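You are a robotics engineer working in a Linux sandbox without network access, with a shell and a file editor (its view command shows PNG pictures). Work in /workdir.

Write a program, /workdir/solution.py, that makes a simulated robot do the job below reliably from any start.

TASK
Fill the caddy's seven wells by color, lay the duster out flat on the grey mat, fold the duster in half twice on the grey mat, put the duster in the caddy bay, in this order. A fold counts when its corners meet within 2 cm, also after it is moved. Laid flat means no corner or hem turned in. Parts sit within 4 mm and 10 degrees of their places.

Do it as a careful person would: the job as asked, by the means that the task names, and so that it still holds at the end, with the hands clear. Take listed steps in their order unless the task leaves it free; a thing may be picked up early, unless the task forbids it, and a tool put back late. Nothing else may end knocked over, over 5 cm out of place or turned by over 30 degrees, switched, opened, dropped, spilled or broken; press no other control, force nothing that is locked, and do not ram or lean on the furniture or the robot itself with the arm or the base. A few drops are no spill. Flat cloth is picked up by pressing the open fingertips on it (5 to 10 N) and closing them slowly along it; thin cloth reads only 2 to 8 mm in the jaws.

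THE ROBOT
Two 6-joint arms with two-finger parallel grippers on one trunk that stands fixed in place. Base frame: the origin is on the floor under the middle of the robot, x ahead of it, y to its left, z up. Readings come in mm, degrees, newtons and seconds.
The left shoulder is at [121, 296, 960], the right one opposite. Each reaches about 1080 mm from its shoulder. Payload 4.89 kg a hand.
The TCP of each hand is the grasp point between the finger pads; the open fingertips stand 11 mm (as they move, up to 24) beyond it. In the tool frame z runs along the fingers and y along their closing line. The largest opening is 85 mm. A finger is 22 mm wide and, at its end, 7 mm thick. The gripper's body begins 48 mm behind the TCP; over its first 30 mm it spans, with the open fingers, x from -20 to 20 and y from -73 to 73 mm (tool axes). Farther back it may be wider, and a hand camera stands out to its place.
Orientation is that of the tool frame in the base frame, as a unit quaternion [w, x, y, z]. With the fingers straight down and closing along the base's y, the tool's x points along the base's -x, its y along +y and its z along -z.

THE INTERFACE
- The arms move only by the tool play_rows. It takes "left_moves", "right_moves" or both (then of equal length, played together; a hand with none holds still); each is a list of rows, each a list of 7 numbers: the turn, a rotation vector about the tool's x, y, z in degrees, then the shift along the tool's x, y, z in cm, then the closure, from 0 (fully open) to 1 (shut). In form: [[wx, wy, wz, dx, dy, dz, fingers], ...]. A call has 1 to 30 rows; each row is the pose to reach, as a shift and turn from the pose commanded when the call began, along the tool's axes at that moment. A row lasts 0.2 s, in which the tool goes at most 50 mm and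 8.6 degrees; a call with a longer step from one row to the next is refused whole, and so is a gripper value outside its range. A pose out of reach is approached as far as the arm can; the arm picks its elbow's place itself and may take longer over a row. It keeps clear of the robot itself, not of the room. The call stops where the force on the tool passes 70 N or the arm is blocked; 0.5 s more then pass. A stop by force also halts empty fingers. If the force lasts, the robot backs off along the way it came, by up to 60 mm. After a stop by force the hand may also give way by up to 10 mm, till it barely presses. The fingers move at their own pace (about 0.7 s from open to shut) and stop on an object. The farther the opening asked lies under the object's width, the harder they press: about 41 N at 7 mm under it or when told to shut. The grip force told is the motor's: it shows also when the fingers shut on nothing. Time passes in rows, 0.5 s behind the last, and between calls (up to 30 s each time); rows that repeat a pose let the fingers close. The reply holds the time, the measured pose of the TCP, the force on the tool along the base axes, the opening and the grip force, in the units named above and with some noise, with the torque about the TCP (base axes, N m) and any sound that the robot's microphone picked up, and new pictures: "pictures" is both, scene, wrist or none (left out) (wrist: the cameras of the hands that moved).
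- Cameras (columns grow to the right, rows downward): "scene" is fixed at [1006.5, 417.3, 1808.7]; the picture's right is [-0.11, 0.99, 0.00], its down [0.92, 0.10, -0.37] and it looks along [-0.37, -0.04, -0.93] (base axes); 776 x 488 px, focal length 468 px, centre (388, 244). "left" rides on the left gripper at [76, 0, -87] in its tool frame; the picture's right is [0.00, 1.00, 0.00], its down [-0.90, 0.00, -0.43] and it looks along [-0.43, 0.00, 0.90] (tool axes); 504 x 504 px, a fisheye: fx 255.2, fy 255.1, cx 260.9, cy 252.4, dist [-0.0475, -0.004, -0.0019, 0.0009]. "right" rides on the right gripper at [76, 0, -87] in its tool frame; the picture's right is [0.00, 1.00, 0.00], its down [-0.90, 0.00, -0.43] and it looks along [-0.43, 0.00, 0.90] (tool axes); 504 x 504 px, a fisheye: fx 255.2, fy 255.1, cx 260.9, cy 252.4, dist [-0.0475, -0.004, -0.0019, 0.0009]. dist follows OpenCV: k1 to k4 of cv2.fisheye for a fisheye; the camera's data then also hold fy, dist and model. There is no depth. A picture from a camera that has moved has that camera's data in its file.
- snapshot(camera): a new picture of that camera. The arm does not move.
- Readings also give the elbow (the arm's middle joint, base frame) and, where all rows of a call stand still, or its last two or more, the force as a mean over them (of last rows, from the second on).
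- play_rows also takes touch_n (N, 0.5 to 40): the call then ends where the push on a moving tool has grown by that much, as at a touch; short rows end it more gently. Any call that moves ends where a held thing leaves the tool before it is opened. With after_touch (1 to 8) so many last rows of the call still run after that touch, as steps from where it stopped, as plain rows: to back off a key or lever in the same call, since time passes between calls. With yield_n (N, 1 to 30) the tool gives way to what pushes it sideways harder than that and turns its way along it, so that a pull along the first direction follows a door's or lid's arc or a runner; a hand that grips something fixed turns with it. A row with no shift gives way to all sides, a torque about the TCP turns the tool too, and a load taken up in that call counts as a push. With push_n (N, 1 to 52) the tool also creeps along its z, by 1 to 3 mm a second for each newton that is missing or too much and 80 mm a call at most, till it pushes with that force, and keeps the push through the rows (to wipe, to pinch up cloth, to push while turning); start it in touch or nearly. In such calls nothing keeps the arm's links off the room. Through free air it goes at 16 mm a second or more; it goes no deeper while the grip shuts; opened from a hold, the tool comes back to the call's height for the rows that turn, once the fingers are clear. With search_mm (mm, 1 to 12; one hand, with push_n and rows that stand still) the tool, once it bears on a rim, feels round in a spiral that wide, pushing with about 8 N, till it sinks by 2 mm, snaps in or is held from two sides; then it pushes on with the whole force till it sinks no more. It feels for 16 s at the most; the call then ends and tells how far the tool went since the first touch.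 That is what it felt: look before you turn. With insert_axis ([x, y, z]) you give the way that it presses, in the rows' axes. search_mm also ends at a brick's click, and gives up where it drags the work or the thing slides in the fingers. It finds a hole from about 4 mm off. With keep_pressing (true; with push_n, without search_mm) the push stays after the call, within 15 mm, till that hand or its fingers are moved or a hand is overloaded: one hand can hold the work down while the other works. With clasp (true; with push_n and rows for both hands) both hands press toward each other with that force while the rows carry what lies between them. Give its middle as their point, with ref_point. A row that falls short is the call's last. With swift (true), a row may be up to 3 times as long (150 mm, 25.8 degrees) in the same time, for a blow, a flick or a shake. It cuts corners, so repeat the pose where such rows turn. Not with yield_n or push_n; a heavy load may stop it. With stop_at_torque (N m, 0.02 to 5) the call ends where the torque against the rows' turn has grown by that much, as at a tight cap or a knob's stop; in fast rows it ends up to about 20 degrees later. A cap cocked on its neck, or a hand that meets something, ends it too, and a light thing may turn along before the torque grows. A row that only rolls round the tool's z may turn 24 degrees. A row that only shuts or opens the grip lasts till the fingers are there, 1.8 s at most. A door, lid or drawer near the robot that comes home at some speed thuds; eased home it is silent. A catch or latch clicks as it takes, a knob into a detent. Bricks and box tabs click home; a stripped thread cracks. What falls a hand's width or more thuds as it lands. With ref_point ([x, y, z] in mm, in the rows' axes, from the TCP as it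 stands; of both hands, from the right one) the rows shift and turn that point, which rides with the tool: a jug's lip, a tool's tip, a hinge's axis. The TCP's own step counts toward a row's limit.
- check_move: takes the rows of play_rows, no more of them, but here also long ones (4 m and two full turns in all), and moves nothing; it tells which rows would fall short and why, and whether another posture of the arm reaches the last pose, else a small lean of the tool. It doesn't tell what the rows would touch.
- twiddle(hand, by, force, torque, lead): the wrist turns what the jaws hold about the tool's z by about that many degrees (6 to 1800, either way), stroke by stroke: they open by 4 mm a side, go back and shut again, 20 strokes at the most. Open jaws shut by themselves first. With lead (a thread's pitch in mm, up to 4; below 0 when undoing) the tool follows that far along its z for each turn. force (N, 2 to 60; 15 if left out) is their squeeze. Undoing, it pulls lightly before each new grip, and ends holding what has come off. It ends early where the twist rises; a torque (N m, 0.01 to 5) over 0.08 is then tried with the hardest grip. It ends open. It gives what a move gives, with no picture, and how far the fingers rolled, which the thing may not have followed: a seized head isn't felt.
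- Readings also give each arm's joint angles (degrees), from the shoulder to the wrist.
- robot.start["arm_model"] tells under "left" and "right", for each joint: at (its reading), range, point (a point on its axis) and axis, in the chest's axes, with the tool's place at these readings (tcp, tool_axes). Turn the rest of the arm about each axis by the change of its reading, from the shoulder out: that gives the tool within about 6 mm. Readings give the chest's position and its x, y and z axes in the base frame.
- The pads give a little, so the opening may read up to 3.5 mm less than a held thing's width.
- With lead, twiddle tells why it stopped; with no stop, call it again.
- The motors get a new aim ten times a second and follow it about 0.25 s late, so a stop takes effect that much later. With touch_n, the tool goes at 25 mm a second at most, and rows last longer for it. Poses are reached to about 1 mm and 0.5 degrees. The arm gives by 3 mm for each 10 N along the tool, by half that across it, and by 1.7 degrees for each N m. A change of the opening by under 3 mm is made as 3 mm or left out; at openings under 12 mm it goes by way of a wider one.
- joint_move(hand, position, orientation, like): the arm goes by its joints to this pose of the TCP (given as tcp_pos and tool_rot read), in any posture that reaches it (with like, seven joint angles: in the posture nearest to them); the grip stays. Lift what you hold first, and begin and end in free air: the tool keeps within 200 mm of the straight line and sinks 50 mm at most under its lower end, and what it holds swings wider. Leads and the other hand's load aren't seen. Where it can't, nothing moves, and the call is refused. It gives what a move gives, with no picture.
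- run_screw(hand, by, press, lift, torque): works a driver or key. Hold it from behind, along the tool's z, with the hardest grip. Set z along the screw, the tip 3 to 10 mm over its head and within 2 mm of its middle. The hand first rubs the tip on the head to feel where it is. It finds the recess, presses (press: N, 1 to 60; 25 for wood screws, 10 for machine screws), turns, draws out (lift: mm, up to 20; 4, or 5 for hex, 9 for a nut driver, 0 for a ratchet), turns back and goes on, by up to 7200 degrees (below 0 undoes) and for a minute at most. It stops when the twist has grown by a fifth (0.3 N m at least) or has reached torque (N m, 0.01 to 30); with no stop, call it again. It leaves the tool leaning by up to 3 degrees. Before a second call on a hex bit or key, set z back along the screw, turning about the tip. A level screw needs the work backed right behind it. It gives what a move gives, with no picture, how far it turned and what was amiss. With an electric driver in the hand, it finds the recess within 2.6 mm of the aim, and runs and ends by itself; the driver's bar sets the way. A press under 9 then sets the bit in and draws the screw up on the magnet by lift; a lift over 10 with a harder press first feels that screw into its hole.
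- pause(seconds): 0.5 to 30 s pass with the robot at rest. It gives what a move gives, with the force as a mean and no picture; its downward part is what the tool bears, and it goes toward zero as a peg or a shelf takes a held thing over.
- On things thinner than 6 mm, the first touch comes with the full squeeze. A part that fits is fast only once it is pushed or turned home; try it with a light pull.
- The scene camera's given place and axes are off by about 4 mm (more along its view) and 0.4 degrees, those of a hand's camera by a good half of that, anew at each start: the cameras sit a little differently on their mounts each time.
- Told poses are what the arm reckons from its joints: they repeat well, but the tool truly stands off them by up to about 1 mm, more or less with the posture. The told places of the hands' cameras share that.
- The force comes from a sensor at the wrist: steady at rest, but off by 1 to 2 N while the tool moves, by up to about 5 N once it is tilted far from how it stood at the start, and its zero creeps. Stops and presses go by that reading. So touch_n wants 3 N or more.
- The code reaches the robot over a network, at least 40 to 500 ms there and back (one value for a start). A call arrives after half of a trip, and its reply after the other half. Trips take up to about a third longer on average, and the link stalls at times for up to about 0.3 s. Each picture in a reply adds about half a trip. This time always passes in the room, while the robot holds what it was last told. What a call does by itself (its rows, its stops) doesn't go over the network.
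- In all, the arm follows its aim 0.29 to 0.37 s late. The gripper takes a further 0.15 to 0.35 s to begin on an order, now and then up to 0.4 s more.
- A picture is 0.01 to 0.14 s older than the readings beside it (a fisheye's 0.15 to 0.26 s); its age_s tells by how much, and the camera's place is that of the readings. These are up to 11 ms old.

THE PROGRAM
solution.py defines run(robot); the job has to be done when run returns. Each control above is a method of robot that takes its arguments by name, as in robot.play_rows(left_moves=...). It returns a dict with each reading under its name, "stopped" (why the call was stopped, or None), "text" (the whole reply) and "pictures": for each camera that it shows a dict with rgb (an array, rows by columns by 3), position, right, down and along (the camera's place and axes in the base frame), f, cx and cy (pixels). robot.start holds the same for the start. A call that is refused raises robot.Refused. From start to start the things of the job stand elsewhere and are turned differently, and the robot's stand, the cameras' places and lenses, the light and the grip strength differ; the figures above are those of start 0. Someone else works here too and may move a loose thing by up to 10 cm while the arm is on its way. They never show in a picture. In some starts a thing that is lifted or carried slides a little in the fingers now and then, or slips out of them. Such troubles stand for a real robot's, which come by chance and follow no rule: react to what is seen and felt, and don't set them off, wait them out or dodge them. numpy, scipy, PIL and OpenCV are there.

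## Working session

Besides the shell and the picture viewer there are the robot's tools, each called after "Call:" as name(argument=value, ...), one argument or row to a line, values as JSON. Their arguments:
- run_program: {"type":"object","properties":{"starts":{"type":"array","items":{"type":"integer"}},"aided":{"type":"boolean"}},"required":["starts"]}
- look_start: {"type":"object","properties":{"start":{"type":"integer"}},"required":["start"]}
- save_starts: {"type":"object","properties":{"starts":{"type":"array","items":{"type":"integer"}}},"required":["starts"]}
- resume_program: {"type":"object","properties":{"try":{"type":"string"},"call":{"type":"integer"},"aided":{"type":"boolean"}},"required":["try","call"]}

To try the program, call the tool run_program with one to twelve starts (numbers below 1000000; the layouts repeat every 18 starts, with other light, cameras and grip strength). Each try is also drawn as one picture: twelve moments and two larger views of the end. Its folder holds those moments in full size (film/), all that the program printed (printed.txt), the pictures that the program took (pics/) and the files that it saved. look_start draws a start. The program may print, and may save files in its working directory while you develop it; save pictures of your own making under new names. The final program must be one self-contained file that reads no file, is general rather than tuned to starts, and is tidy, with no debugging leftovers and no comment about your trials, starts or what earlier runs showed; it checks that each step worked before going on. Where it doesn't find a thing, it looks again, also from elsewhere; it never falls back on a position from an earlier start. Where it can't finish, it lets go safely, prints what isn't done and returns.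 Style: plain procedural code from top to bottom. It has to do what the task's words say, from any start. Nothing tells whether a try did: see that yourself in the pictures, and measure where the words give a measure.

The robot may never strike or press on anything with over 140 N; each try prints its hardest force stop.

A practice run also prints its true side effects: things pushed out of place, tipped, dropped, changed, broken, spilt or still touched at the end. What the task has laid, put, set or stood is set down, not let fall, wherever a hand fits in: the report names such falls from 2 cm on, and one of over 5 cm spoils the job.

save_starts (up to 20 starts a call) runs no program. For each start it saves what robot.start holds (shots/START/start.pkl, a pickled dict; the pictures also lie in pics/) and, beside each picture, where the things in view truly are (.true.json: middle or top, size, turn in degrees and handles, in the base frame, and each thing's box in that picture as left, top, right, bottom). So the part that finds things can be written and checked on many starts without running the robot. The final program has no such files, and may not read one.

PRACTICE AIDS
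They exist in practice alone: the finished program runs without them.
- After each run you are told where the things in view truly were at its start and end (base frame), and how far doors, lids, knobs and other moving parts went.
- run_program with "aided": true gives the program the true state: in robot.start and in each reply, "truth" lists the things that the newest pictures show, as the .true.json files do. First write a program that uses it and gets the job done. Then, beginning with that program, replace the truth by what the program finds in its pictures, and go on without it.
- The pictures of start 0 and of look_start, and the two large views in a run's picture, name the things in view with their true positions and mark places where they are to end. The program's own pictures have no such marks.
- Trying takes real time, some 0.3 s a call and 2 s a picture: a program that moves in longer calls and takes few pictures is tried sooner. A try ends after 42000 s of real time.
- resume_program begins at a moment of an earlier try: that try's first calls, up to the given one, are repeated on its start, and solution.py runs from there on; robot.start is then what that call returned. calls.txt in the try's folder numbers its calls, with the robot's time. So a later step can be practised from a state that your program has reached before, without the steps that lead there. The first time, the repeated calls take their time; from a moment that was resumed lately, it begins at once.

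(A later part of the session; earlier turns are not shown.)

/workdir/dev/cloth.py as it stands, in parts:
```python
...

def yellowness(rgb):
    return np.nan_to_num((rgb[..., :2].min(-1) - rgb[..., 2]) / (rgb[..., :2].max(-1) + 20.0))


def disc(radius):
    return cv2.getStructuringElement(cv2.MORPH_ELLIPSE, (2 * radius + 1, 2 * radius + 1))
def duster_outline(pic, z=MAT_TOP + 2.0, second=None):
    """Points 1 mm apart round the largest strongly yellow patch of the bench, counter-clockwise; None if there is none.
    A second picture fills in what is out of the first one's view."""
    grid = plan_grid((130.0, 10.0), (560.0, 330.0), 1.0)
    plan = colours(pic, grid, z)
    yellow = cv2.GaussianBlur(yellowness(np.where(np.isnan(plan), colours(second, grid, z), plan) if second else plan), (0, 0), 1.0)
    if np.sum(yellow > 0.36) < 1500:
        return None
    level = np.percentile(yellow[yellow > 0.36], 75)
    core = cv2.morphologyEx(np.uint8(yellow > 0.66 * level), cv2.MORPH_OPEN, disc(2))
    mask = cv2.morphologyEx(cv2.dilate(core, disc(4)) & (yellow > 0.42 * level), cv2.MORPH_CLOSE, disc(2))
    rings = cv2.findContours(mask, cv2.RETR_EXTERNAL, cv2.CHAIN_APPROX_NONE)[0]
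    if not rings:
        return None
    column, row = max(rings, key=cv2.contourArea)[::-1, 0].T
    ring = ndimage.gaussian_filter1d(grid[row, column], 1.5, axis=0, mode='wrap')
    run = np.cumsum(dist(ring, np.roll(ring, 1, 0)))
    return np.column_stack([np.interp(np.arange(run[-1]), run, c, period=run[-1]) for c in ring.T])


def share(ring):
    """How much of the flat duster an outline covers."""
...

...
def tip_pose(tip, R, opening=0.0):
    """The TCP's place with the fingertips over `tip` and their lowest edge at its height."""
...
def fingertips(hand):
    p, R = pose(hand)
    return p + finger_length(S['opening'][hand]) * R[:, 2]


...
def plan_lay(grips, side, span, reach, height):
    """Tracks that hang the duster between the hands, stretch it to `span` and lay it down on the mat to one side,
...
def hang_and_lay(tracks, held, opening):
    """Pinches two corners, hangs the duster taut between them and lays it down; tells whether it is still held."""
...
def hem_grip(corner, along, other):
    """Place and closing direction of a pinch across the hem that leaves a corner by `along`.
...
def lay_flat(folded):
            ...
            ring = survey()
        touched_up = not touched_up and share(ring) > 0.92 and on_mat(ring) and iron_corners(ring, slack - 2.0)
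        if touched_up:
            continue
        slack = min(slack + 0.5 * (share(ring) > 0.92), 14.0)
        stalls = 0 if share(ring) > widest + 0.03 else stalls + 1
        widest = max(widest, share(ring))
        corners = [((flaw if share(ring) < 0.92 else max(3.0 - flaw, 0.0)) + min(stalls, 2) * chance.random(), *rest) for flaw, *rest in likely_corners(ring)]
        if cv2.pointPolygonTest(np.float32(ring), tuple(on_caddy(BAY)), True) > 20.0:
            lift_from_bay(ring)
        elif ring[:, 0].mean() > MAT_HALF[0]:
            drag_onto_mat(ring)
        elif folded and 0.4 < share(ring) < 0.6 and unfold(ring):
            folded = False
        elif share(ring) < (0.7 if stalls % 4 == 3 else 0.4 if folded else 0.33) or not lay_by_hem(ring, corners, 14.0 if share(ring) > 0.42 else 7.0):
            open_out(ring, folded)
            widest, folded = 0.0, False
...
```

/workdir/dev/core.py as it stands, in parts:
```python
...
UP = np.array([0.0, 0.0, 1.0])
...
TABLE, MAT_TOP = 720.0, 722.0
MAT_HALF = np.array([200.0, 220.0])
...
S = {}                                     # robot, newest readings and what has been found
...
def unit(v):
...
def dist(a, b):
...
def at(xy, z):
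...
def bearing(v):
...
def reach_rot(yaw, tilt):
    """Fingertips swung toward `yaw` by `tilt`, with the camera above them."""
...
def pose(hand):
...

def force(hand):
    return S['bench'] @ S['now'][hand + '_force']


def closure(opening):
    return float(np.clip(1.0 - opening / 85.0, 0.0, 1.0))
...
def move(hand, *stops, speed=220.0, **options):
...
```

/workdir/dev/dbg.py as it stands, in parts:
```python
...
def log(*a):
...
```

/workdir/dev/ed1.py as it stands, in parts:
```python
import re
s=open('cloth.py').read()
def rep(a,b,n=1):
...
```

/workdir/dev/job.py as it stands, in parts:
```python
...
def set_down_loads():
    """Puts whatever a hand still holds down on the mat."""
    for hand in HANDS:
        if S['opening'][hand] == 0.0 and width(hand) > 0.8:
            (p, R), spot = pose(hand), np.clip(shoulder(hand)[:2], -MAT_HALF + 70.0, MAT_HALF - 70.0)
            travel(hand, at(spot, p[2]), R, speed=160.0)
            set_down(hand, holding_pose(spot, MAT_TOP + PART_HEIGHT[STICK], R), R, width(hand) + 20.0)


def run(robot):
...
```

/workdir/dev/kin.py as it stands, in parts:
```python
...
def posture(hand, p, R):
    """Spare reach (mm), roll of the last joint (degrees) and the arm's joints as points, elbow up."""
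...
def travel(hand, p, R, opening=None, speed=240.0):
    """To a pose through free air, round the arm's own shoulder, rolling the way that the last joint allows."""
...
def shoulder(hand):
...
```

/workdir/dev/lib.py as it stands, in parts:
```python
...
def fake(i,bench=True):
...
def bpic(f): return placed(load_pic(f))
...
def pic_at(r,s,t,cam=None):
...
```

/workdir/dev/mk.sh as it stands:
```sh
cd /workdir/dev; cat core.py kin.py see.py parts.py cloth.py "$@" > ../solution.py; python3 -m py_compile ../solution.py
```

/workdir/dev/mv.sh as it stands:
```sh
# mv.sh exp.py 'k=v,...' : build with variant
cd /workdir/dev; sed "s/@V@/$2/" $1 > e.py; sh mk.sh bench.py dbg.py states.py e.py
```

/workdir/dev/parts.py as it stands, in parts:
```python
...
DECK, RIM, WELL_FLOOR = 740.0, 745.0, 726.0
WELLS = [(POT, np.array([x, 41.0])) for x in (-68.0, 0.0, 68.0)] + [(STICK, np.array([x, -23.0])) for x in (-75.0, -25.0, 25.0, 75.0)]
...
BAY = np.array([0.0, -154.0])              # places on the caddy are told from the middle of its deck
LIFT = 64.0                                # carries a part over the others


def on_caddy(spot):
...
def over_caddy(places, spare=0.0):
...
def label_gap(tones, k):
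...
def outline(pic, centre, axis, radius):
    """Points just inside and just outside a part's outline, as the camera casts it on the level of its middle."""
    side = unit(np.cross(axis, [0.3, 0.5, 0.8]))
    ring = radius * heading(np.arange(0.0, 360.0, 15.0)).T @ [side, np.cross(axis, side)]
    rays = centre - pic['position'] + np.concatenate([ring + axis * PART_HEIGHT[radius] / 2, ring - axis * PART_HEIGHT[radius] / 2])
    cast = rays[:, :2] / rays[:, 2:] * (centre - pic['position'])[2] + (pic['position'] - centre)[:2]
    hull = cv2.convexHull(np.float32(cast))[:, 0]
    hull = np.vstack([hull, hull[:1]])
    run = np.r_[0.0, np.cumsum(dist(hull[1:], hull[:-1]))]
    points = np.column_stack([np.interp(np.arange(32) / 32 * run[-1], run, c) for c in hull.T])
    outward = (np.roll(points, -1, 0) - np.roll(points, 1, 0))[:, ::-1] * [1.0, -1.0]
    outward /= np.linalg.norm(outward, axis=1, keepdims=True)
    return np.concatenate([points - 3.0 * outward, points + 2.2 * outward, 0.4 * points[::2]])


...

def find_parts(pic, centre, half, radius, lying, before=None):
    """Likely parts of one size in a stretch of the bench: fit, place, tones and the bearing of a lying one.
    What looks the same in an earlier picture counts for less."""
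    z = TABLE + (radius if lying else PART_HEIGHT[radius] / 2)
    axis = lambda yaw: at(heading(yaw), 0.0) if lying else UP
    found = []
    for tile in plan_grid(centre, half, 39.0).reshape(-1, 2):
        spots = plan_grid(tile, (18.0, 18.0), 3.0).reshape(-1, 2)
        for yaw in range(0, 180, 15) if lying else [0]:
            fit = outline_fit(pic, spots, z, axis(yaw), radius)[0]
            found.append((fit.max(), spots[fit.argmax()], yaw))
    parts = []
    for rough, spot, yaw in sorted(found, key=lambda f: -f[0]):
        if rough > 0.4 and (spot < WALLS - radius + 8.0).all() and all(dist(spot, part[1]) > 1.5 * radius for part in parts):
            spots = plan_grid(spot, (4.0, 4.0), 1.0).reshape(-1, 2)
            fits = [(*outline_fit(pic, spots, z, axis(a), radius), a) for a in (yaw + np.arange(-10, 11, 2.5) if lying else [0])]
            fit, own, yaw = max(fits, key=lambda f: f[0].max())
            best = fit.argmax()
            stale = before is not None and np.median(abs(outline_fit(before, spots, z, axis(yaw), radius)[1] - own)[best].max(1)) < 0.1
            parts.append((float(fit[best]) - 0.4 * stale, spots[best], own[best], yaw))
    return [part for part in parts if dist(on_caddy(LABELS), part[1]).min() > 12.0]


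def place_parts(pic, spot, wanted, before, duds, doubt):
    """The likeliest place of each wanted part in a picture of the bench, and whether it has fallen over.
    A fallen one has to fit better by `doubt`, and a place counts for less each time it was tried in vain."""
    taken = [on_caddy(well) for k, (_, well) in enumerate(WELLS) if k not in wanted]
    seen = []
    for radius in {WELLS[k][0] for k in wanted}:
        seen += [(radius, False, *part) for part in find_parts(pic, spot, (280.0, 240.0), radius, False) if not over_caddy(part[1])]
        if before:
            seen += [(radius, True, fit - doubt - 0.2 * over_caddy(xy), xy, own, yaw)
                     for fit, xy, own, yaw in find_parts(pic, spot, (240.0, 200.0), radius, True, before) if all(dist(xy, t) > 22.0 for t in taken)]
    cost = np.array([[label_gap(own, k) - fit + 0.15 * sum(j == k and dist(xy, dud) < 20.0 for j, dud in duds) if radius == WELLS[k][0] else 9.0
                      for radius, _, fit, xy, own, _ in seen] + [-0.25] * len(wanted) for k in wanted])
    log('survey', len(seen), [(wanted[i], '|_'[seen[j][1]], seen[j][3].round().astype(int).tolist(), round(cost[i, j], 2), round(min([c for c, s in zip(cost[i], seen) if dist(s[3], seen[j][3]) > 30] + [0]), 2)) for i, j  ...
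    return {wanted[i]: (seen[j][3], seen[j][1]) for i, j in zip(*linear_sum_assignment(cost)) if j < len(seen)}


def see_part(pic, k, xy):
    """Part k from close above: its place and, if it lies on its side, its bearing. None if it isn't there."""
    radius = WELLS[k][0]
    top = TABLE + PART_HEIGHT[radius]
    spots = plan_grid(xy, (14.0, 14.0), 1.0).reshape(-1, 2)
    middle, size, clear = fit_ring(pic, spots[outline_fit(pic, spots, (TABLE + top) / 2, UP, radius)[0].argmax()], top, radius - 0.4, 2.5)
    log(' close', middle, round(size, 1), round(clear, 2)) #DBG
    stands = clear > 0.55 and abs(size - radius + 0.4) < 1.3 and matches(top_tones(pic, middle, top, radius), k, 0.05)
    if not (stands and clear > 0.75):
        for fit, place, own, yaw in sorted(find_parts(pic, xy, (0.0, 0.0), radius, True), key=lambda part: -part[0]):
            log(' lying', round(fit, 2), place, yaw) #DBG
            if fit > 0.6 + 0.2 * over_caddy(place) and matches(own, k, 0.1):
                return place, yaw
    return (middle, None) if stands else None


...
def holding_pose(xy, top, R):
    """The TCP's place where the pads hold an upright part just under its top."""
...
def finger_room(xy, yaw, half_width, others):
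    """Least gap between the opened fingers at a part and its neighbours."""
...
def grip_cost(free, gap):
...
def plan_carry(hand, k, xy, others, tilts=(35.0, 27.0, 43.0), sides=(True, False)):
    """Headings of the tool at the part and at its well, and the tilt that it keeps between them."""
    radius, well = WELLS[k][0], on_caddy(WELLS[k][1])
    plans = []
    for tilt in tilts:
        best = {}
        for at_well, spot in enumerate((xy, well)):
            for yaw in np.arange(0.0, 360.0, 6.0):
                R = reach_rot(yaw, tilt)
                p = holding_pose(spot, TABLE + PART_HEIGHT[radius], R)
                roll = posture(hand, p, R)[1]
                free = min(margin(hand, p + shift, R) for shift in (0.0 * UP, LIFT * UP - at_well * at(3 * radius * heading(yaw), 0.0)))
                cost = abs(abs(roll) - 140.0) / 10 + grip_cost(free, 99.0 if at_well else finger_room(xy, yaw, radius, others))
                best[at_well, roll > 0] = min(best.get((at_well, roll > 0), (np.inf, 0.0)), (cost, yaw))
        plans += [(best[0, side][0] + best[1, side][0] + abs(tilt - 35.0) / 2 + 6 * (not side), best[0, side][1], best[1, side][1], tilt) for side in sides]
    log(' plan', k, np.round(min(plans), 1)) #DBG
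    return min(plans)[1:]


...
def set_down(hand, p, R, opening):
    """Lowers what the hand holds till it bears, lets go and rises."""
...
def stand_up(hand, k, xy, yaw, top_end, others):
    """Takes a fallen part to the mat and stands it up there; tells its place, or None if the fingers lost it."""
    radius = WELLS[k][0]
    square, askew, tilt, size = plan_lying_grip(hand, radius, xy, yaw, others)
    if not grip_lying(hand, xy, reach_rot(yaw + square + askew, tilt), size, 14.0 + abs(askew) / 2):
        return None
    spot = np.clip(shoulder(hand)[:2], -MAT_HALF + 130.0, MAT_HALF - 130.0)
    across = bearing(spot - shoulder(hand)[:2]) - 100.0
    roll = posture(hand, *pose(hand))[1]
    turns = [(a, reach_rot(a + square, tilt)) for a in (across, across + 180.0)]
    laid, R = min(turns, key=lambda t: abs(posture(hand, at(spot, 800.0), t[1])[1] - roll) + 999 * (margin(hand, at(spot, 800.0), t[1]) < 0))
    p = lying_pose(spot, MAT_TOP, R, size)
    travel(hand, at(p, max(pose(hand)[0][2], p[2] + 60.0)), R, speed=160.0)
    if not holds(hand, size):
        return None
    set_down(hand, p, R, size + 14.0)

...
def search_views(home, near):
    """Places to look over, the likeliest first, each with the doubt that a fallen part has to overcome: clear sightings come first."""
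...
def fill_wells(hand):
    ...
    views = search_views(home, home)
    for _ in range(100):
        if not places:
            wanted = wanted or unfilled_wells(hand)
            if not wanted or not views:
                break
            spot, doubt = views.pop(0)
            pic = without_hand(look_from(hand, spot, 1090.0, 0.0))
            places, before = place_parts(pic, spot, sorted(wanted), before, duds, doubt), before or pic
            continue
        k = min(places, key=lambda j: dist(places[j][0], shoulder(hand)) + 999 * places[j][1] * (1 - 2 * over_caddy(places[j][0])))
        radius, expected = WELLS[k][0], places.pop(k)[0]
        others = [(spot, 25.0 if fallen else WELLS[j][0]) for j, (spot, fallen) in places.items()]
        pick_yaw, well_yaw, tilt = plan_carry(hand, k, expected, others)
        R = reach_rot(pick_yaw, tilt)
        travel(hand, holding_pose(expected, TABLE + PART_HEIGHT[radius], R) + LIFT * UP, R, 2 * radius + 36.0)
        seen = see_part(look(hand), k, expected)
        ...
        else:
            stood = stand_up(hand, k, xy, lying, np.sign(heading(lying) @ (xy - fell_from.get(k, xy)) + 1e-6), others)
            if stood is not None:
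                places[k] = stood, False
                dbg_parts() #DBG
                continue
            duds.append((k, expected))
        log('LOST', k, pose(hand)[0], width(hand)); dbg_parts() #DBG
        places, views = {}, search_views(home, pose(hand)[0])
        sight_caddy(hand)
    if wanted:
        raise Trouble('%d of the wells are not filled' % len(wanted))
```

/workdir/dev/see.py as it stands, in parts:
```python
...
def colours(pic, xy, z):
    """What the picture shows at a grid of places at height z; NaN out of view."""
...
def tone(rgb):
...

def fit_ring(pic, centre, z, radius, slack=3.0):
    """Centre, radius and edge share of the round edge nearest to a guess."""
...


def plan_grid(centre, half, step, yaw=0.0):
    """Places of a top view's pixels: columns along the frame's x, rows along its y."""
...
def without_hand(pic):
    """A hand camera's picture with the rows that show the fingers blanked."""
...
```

```bash
cd /workdir/dev; grep -h labels ../runs/160_start*/log.txt | cut -c1-200; grep "colour" ../runs/160_start243/log.txt | sed -n '12,24p'; cat > t82.py <<'E'
import glob,re,numpy as np
T=[];F=[]
for d in sorted(glob.glob('/workdir/runs/1[3-6]*_start*')):
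    try: L=open(d+'/log.txt').read().split('\n')
    except: continue
    P=None
    for i,l in enumerate(L):
        if ' parts [' in l: P=eval(l[l.index('['):])
        m=re.search(r' lying ([\d.]+) \[([^\]]*)\]',l)
        if m and P and ' lying ' not in L[i-1]:
            xy=np.array(m[2].split(),float); near=[p for p in P if p[2]>40 and np.linalg.norm(np.array(p[1][:2])-xy)<12]
            (T if near else F).append(m[1]+('ps'[near[0][0]<30] if near else ''))
print(sorted(T)); print(sorted(F))
E
python3 t82.py
```

```text
  20 labels [[203, 224, 226], [66, 123, 97], [36, 74, 124], [210, 199, 103], [114, 45, 35], [75, 55, 31], [4, 7, 9]]
  17 labels [[206, 226, 227], [69, 126, 99], [40, 76, 124], [214, 204, 107], [113, 47, 37], [77, 57, 32], [6, 10, 10]]
  19 labels [[178, 197, 200], [61, 114, 91], [34, 70, 118], [177, 169, 84], [100, 37, 28], [68, 50, 26], [3, 6, 7]]
  20 labels [[165, 182, 184], [58, 107, 85], [31, 63, 106], [170, 160, 80], [95, 34, 25], [65, 46, 23], [3, 6, 6]]
  18 labels [[186, 206, 212], [58, 108, 88], [31, 67, 119], [179, 169, 85], [96, 32, 24], [67, 46, 24], [2, 5, 6]]
 262   colour 5 [ inf  inf  inf 0.25 0.75 0.43 1.07]
 290   colour 3 [ inf  inf  inf 0.18 0.84 0.51 1.05]
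 321   colour 3 [ inf  inf  inf 0.25 0.82 0.49 1.06]
 373   colour 3 [ inf  inf  inf 0.28 0.84 0.54 1.16]
 409   colour 3 [ inf  inf  inf 0.32 0.87 0.56 1.18]
 442   colour 3 [ inf  inf  inf 0.28 0.73 0.36 0.97]
 483   colour 5 [ inf  inf  inf 0.31 0.92 0.61 1.01]
 483   colour 5 [ inf  inf  inf 0.25 0.85 0.56 1.25]
 483   colour 5 [ inf  inf  inf 0.21 0.85 0.52 1.12]
 483   colour 5 [ inf  inf  inf 0.43 0.87 0.6  1.22]
 483   colour 5 [ inf  inf  inf 0.33 0.86 0.57 1.11]
 496   colour 3 [ inf  inf  inf 0.25 0.89 0.58 1.02]
 539   colour 5 [ inf  inf  inf 0.32 0.76 0.35 0.95]
['0.57s', '0.73s', '0.78p', '0.82p', '0.86s', '1.0s', '1.0s', '1.0s', '1.0s', '1.0s', '1.0s', '1.0s', '1.0s', '1.0s', '1.0s', '1.0s', '1.0s', '1.0s']
['0.43', '0.46', '0.48', '0.51', '0.54', '0.57', '0.6', '0.61', '0.65', '0.65', '0.66', '0.66', '0.66', '0.66', '0.66', '0.67', '0.67', '0.67', '0.68', '0.68', '0.68', '0.68', '0.68', '0.68', '0.68', '0.69', '0.69', '0.69', '0.69', '0.69', '0.69', '0.7', '0.71', '0.71', '0.71', '0.71', '0.71', '0.72', '0.72', '0.72', '0.72', '0.72', '0.72', '0.73', '0.73', '0.73', '0.74', '0.74', '0.75', '0.76', '0.76', '0.76', '0.76', '0.76', '0.76', '0.76', '0.76', '0.76', '0.77', '0.77', '0.77', '0.77', '0.77', '0.77', '0.78', '0.78', '0.79', '0.8', '0.8', '0.8', '0.8', '0.8', '0.81', '0.81', '0.81', '0.81', '0.82', '0.82', '0.82', '0.83', '0.84', '0.85', '0.86', '0.88', '0.89', '0.9', '0.93', '0.93', '0.94', '0.94', '0.95', '0.95', '0.95', '0.96', '0.96', '0.97', '0.97', '0.98', '0.98', '1.0', '1.0', '1.0', '1.0', '1.0', '1.0', '1.0', '1.0', '1.0', '1.0', '1.0', '1.0', '1.0']
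```

```bash
cd /workdir/dev; python3 - <<'E'
from lib import *
fake(236); S['caddy']=np.array([508.,42.]),0.
for xy in ((-71,-88),(0,-60),(60,-60)):
  for yaw,tilt,dz in ((48,35,64),(48,35,34),(48,35,0),(48,27,0),(0,35,0),(-20,35,0)):
    R=reach_rot(yaw,tilt); p=holding_pose(np.array(xy),770,R)+dz*UP; j=posture('left',p,R); print(xy,yaw,tilt,dz,j[0].round(),[(dist(q,j[2][0]).round(),q[2].round()) for q in j[2][1:5]])
E
grep -l "robot's body" ../runs/1[4-6]*/log.txt | wc -l; grep -h -B1 "robot's body" ../runs/1[5-6]*/log.txt | grep -v "^--" | grep -v SHORT | awk '{print $2,$3}' | sort | uniq -c | sort -rn | head
```

```text
(-71, -88) 48 35 64 652.0 [(92.0, 1375.0), (163.0, 989.0), (211.0, 989.0), (286.0, 1032.0)]
(-71, -88) 48 35 34 654.0 [(166.0, 1351.0), (163.0, 959.0), (211.0, 959.0), (286.0, 1002.0)]
(-71, -88) 48 35 0 651.0 [(242.0, 1309.0), (163.0, 925.0), (211.0, 925.0), (286.0, 968.0)]
(-71, -88) 48 27 0 626.0 [(184.0, 1343.0), (191.0, 951.0), (233.0, 951.0), (315.0, 987.0)]
(-71, -88) 0 35 0 563.0 [(146.0, 1359.0), (253.0, 982.0), (286.0, 982.0), (376.0, 968.0)]
(-71, -88) -20 35 0 504.0 [(150.0, 1358.0), (310.0, 1000.0), (338.0, 1000.0), (427.0, 968.0)]
(0, -60) 48 35 64 585.0 [(137.0, 1362.0), (230.0, 982.0), (267.0, 982.0), (344.0, 1032.0)]
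(0, -60) 48 35 34 586.0 [(188.0, 1341.0), (230.0, 952.0), (267.0, 952.0), (344.0, 1002.0)]
(0, -60) 48 35 0 583.0 [(242.0, 1310.0), (230.0, 918.0), (267.0, 918.0), (344.0, 968.0)]
(0, -60) 48 27 0 559.0 [(201.0, 1334.0), (257.0, 946.0), (290.0, 946.0), (374.0, 987.0)]
(0, -60) 0 35 0 518.0 [(184.0, 1343.0), (299.0, 968.0), (328.0, 968.0), (421.0, 968.0)]
(0, -60) -20 35 0 462.0 [(183.0, 1343.0), (354.0, 990.0), (378.0, 990.0), (471.0, 968.0)]
(60, -60) 48 35 64 546.0 [(159.0, 1354.0), (271.0, 978.0), (302.0, 978.0), (379.0, 1032.0)]
(60, -60) 48 35 34 546.0 [(202.0, 1334.0), (271.0, 948.0), (302.0, 948.0), (379.0, 1002.0)]
(60, -60) 48 35 0 543.0 [(247.0, 1306.0), (271.0, 914.0), (302.0, 914.0), (379.0, 968.0)]
(60, -60) 48 27 0 520.0 [(214.0, 1327.0), (296.0, 944.0), (325.0, 944.0), (409.0, 987.0)]
(60, -60) 0 35 0 493.0 [(206.0, 1332.0), (324.0, 958.0), (350.0, 958.0), (444.0, 968.0)]
(60, -60) -20 35 0 442.0 [(202.0, 1334.0), (375.0, 982.0), (398.0, 982.0), (492.0, 968.0)]
22
     44 seen-true along,left
     41 # over
     38 plan 5
      1 lying grip
      1 # second
```

```bash
cd /workdir/dev; python3 - <<'E'
s=open('parts.py').read()
def rep(a,b):
    global s
    assert s.count(a)==1,(a,s.count(a)); s=s.replace(a,b)
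rep("LIFT = 64.0                                # carries a part over the others\n","LIFT = 64.0                                # carries a part over the others\nFREE_SPOT = np.array([60.0, -60.0])        # on the mat, in easy reach\n")
rep('''def find_parts(pic,''','''def cloth_like(pic, xy, z):
    """Whether a place and much of what is round it are as yellow as the duster, whose folds can pass for parts."""
    yellow = yellowness(colours(pic, plan_grid(xy, (30.0, 30.0), 3.0), z)) > 0.36
    return yellow[9:12, 9:12].mean() > 0.5 and yellow.mean() > 0.4


def find_parts(pic,''')
rep("float(fit[best]) - 0.4 * stale,","float(fit[best]) - 0.4 * stale - 0.33 * cloth_like(pic, spot, z),")
rep("    log(' close', middle","    clear -= 0.33 * cloth_like(pic, middle, top)\n    log(' close', middle")
rep('''def place_parts(pic, spot, wanted, before, duds, doubt):
    """The likeliest place of each wanted part in a picture of the bench, and whether it has fallen over.
    A fallen one has to fit better by `doubt`, and a place counts for less each time it was tried in vain."""''','''def place_parts(pic, spot, wanted, lost, before, duds, doubt):
    """The likeliest place of each wanted part in a picture of the bench, and whether it has fallen over.
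    A fallen or lost one has to fit better by `doubt`, and a place counts for less each time it was tried in vain."""''')
rep("fit - doubt - 0.2 * over_caddy(xy)","fit - 0.2 * over_caddy(xy)")
rep('''    cost = np.array([[label_gap(own, k) - fit + 0.15 * sum(j == k and dist(xy, dud) < 20.0 for j, dud in duds) if radius == WELLS[k][0] else 9.0
                      for radius, _, fit, xy, own, _ in seen] + [-0.25] * len(wanted) for k in wanted])''','''    tries = lambda k, xy: sum(j == k and dist(xy, dud) < 20.0 for j, dud in duds)
    cost = np.array([[label_gap(own, k) - fit + doubt * (fallen or k in lost) + 0.15 * tries(k, xy) if radius == WELLS[k][0] else 9.0
                      for radius, fallen, fit, xy, own, _ in seen] + [-0.25] * len(wanted) for k in wanted])''')
rep("place_parts(pic, spot, sorted(wanted), before,","place_parts(pic, spot, sorted(wanted), fell_from, before,")
rep("                roll = posture(hand, p, R)[1]\n                free","                spare, roll, _ = posture(hand, p, R)\n                free")
rep("cost = abs(abs(roll) - 140.0) / 10 + grip_cost(free,","cost = abs(abs(roll) - 140.0) / 10 + grip_cost(min(free, 570.0 - spare),")
rep('''    spot = np.clip(shoulder(hand)[:2], -MAT_HALF + 130.0, MAT_HALF - 130.0)
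    across = bearing(spot - shoulder(hand)[:2]) - 100.0
''','''    spot, across = FREE_SPOT, bearing(FREE_SPOT - shoulder(hand)[:2]) - 100.0
''')
rep("        places, views = {}, search_views(home, pose(hand)[0])\n","        places, views = {}, search_views(home, pose(hand)[0] if S['opening'][hand] == 0.0 else home)\n")
open('parts.py','w').write(s)
exec(open('ed1.py').read())
y='''def yellowness(rgb):
    return np.nan_to_num((rgb[..., :2].min(-1) - rgb[..., 2]) / (rgb[..., :2].max(-1) + 20.0))


'''
rep(y,''); open('cloth.py','w').write(s)
s=open('see.py').read(); s=s.replace('def fit_ring(',y+'def fit_ring('); open('see.py','w').write(s)
E
cat > fin.sh <<'E'
cd /workdir/dev; cat core.py kin.py see.py parts.py cloth.py bench.py job.py | grep -v '#DBG$' > ../solution.py; python3 -m py_compile ../solution.py; python3 lint.py ../solution.py
E
sh fin.sh; wc ../solution.py; awk 'length>150' ../solution.py | wc -l;  awk 'length>160' ../solution.py | wc -l; grep -n "^# ---" ../solution.py
cat > t83.py <<'E'
# offline: surveys of a run with the new rule
import sys
from lib import *
r,s=map(int,sys.argv[1:3]); fake(s); L=open('/workdir/runs/%d_start%d/log.txt'%(r,s)).read().split('\n')
S['labels']=tone(np.array(eval([l for l in L if 'labels' in l][0][11:]),float)); S['caddy']=np.array([510.,36.]),0.
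T=[int(l.split()[0]) for l in L if ' survey ' in l]; P=lambda t:without_hand(bpic(pic_at(r,s,t-1)))
before=P(T[0]); home=(S['caddy'][0]+[140,280])/2
place_parts(before,home,list(range(7)),{},None,[],0.35)
for t in T[1:int(sys.argv[3])]:
    pic=P(t); spot=pic['position'][:2]+pic['along'][:2]*0+90*unit(-pic['down'][:2]); print(t,spot.round(),end=' '); place_parts(pic,spot,[3,5],{3,5},before,[],0.35)
print([l for l in L if ' parts [' in l][5])
E
python3 t83.py 160 243 9
```

```text
unused ['force']
shadows in outline {'run'}
shadows in duster_outline {'run'}
arity play 138
arity play 1055
1748 lines, longest 168
 1747 11650 86110 ../solution.py
9
3
25:# ---------------------------------------------------------------- geometry
73:# ---------------------------------------------------------------- readings and moves, in the bench's frame
387:# ---------------------------------------------------------------- the caddy
482:# ---------------------------------------------------------------- finding the parts
568:# ---------------------------------------------------------------- handling the parts
818:# ---------------------------------------------------------------- seeing the duster
967:# ---------------------------------------------------------------- planning for one or both hands
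1043:# ---------------------------------------------------------------- handling cloth
1182:# ---------------------------------------------------------------- laying the duster flat
1423:# ---------------------------------------------------------------- the first fold
1489:# ---------------------------------------------------------------- the second fold
1579:# ---------------------------------------------------------------- stowing
1642:# ---------------------------------------------------------------- the job
survey 21 [(0, '|', [255, 35], -0.85, -0.33), (1, '|', [437, 223], -0.72, -0.38), (2, '|', [282, 104], -0.83, -0.06), (3, '|', [325, 184], -0.95, -0.6), (4, '|', [235, 86], -0.8, -0.45), (5, '|', [264, 225], -0.86, -0.59), (6, '|', [332, 77], -0.72, -0.3)]
136 [321. 162.] survey 74 [(3, '_', [364, 226], -0.54, -0.24), (5, '|', [264, 225], -0.5, -0.3)]
167 [323. 160.] survey 87 [(3, '_', [365, 226], -0.55, -0.17), (5, '_', [333, 256], -0.43, -0.26)]
204 [511.  58.] survey 86 [(3, '_', [367, 225], -0.5, -0.12), (5, '_', [337, 251], -0.37, -0.3)]
249 [321. -41.] survey 144 [(3, '_', [296, -206], -0.26, -0.06)]
277 [517.  54.] survey 70 [(3, '_', [365, 225], -0.53, -0.11), (5, '_', [335, 257], -0.36, -0.29)]
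309 [322. -40.] survey 150 []
351 [322. -39.] survey 136 []
397 [321. -41.] survey 137 []
 302   parts [(39, [444, 75, 752], 0), (39, [440, 220, 746], 0), (39, [580, 75, 752], 0), (19, [368, 221, 730], 90), (19, [487, 11, 751], 0), (19, [337, 251, 730], 90), (19, [587, 12, 751], 0)]
```

```bash
cd /workdir/dev; python3 - <<'E'
s=open('core.py').read(); f='''def force(hand):
    return S['bench'] @ S['now'][hand + '_force']


'''
assert f in s; open('core.py','w').write(s.replace(f,'')); open('dbg.py','a').write(f.rstrip()+'\n')
s=open('job.py').read()
s=s.replace("np.clip(shoulder(hand)[:2], -MAT_HALF + 70.0, MAT_HALF - 70.0)","FREE_SPOT")
open('job.py','w').write(s)
E
sh fin.sh; awk 'length>145 {print NR": "$0}' ../solution.py; sed -n '/^def set_down_loads/,/^def run/p' job.py
```

```text
unused []
shadows in outline {'run'}
shadows in duster_outline {'run'}
arity play 134
arity play 1051
1744 lines, longest 168
124:             moves[hand + '_moves'] = [[*np.degrees(Rotation.from_matrix(R.T @ Q).as_rotvec()).tolist(), *(R.T @ (q - p) / 10).tolist(), closure(w)]
542:                      for fit, xy, own, yaw in find_parts(pic, spot, (240.0, 200.0), radius, True, before) if all(dist(xy, t) > 22.0 for t in taken)]
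596:                 cost = abs(abs(roll) - 140.0) / 10 + grip_cost(min(free, 570.0 - spare), 99.0 if at_well else finger_room(xy, yaw, radius, others))
598:         plans += [(best[0, side][0] + best[1, side][0] + abs(tilt - 35.0) / 2 + 6 * (not side), best[0, side][1], best[1, side][1], tilt) for side in sides]
649:         move(hand, (at(p, pose(hand)[0][2]), R), (at(p, min(pose(hand)[0][2], p[2] + RIM - TABLE + 12.0)), R), (None, None, None, 2), speed=120.0)
976:         links = [(base + side, elbow + side, 70.0), (elbow, fore, 50.0), (neck, wrist, 50.0), (wrist, flange, 50.0), (flange, p, 30.0), (flange, p + R @ LENS, 30.0)]
1085:     legs = [({hand: reaching(hand, tip + at(R @ off[hand], 0.0), R)[:2] for hand, (tip, R) in zip(tracks, stops)}, 1) for stops in zip(*tracks.values())]
1127:     spread = lambda opening, z: {hand: (tip_pose(at(held + opening / 2 * outward, z[hand]), R, opening), R, opening) for hand, (held, outward, R) in strokes.items()}
1293:         iron({hand: (spot - back * ahead, ahead, reaching(hand, at(spot + 20.0 * ahead, MAT_TOP), tracks[hand][-1][1])[1]) for hand, spot in spots.items()})
1305:     return a[0] + b[0] + max(slack / np.interp(notch, [4.0, 9.0], [20.0, 100.0]), -slack / 4.0 - 2.0) + aside.max() / 20.0 + 9.0 * (slack > 175.0)
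1326:         tracks, ahead = plan_lay({hand: hem_grip(*end) for hand, end in ends.items()}, order if flipped else -order, SIDE - 36.0, SIDE / 2 - 55.0, 290.0)
1328:             if hang_and_lay(tracks, {hand: (corner, unit(along + other)) for hand, (corner, along, other) in ends.items()}, 40.0) and flipped and hands_apart() > 225.0:
1406:         corners = [((flaw if share(ring) < 0.92 else max(3.0 - flaw, 0.0)) + min(stalls, 2) * chance.random(), *rest) for flaw, *rest in likely_corners(ring)]
1413:         elif share(ring) < (0.7 if stalls % 4 == 3 else 0.4 if folded else 0.33) or not lay_by_hem(ring, corners, 14.0 if share(ring) > 0.42 else 7.0):
def set_down_loads():
    """Puts whatever a hand still holds down on the mat."""
    for hand in HANDS:
        if S['opening'][hand] == 0.0 and width(hand) > 0.8:
            (p, R), spot = pose(hand), FREE_SPOT
            travel(hand, at(spot, p[2]), R, speed=160.0)
            set_down(hand, holding_pose(spot, MAT_TOP + PART_HEIGHT[STICK], R), R, width(hand) + 20.0)


def run(robot):
```

```bash
cd /workdir/dev; python3 - <<'E'
def edit(f,*pairs):
    s=open(f).read()
    for a,b in pairs:
        assert s.count(a)==1,(a,s.count(a)); s=s.replace(a,b)
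    open(f,'w').write(s)
edit('job.py',('''            (p, R), spot = pose(hand), FREE_SPOT
            travel(hand, at(spot, p[2]), R, speed=160.0)
            set_down(hand, holding_pose(spot,''','''            p, R = pose(hand)
            travel(hand, at(FREE_SPOT, p[2]), R, speed=160.0)
            set_down(hand, holding_pose(FREE_SPOT,'''))
edit('core.py',('''.as_rotvec()).tolist(), *(R.T @ (q - p) / 10).tolist(), closure(w)]
                                      for q, Q, w in rows]''','''.as_rotvec()).tolist(),
                                       *(R.T @ (q - p) / 10).tolist(), closure(w)] for q, Q, w in rows]'''))
edit('parts.py',('''radius, True, before) if all(dist(xy, t) > 22.0 for t in taken)]''','''radius, True, before)
                     if all(dist(xy, well) > 22.0 for well in taken)]'''),
('''                cost = abs(abs(roll) - 140.0) / 10 + grip_cost(min(free, 570.0 - spare), 99.0 if at_well else finger_room(xy, yaw, radius, others))
''','''                gap = 99.0 if at_well else finger_room(xy, yaw, radius, others)
                cost = abs(abs(roll) - 140.0) / 10 + grip_cost(min(free, 570.0 - spare), gap)
'''),
('''        plans += [(best[0, side][0] + best[1, side][0] + abs(tilt - 35.0) / 2 + 6 * (not side), best[0, side][1], best[1, side][1], tilt) for side in sides]
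''','''        for side in sides:
            (pick_cost, pick_yaw), (well_cost, well_yaw) = best[0, side], best[1, side]
            plans.append((pick_cost + well_cost + abs(tilt - 35.0) / 2 + 6 * (not side), pick_yaw, well_yaw, tilt))
'''),
('''        move(hand, (at(p, pose(hand)[0][2]), R), (at(p, min(pose(hand)[0][2], p[2] + RIM - TABLE + 12.0)), R), (None, None, None, 2), speed=120.0)
''','''        height = pose(hand)[0][2]
        move(hand, (at(p, height), R), (at(p, min(height, p[2] + RIM - TABLE + 12.0)), R), (None, None, None, 2), speed=120.0)
'''),
('''    run = np.r_[0.0, np.cumsum(dist(hull[1:], hull[:-1]))]
    points = np.column_stack([np.interp(np.arange(32) / 32 * run[-1], run, c) for c in hull.T])''','''    arc = np.r_[0.0, np.cumsum(dist(hull[1:], hull[:-1]))]
    points = np.column_stack([np.interp(np.arange(32) / 32 * arc[-1], arc, c) for c in hull.T])'''))
edit('cloth.py',('''    run = np.cumsum(dist(ring, np.roll(ring, 1, 0)))
    return np.column_stack([np.interp(np.arange(run[-1]), run, c, period=run[-1]) for c in ring.T])''','''    arc = np.cumsum(dist(ring, np.roll(ring, 1, 0)))
    return np.column_stack([np.interp(np.arange(arc[-1]), arc, c, period=arc[-1]) for c in ring.T])'''),
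('''(neck, wrist, 50.0), (wrist, flange, 50.0),''','''(neck, wrist, 50.0),
                 (wrist, flange, 50.0),'''),
('''in zip(tracks, stops)}, 1) for stops''','''in zip(tracks, stops)}, 1)
            for stops'''),
('''    spread = lambda opening, z: {hand: (tip_pose(at(held + opening / 2 * outward, z[hand]), R, opening), R, opening) for hand, (held, outward, R) in strokes.items()}
''','''    def spread(opening, z):
        return {hand: (tip_pose(at(held + opening / 2 * outward, z[hand]), R, opening), R, opening)
                for hand, (held, outward, R) in strokes.items()}

'''),
('''tracks[hand][-1][1])[1]) for hand, spot in spots.items()})''','''tracks[hand][-1][1])[1])
              for hand, spot in spots.items()})'''),
('''    return a[0] + b[0] + max(slack / np.interp(notch, [4.0, 9.0], [20.0, 100.0]), -slack / 4.0 - 2.0) + aside''','''    wrong_length = max(slack / np.interp(notch, [4.0, 9.0], [20.0, 100.0]), -slack / 4.0 - 2.0)
    return a[0] + b[0] + wrong_length + aside'''),
('''        tracks, ahead = plan_lay({hand: hem_grip(*end) for hand, end in ends.items()}, order''','''        grips = {hand: hem_grip(*end) for hand, end in ends.items()}
        tracks, ahead = plan_lay(grips, order'''),
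('''            if hang_and_lay(tracks, {hand: (corner, unit(along + other)) for hand, (corner, along, other) in ends.items()}, 40.0) and''','''            held = {hand: (corner, unit(along + other)) for hand, (corner, along, other) in ends.items()}
            if hang_and_lay(tracks, held, 40.0) and'''),
('''chance.random(), *rest) for flaw''','''chance.random(), *rest)
                   for flaw'''),
('''        elif share(ring) < (0.7 if stalls % 4 == 3 else 0.4 if folded else 0.33) or not''','''        elif bunched or not'''),
('''        if cv2.pointPolygonTest(np.float32(ring), tuple(on_caddy(BAY))''','''        bunched = share(ring) < (0.7 if stalls % 4 == 3 else 0.4 if folded else 0.33)
        if cv2.pointPolygonTest(np.float32(ring), tuple(on_caddy(BAY))'''),
('''- stowing


''','''- stowing

'''))
E
sh fin.sh;  sh mv.sh job.py 'until=1200'
```

```text
unused []
arity play 134
arity play 1057
1759 lines, longest 145
```

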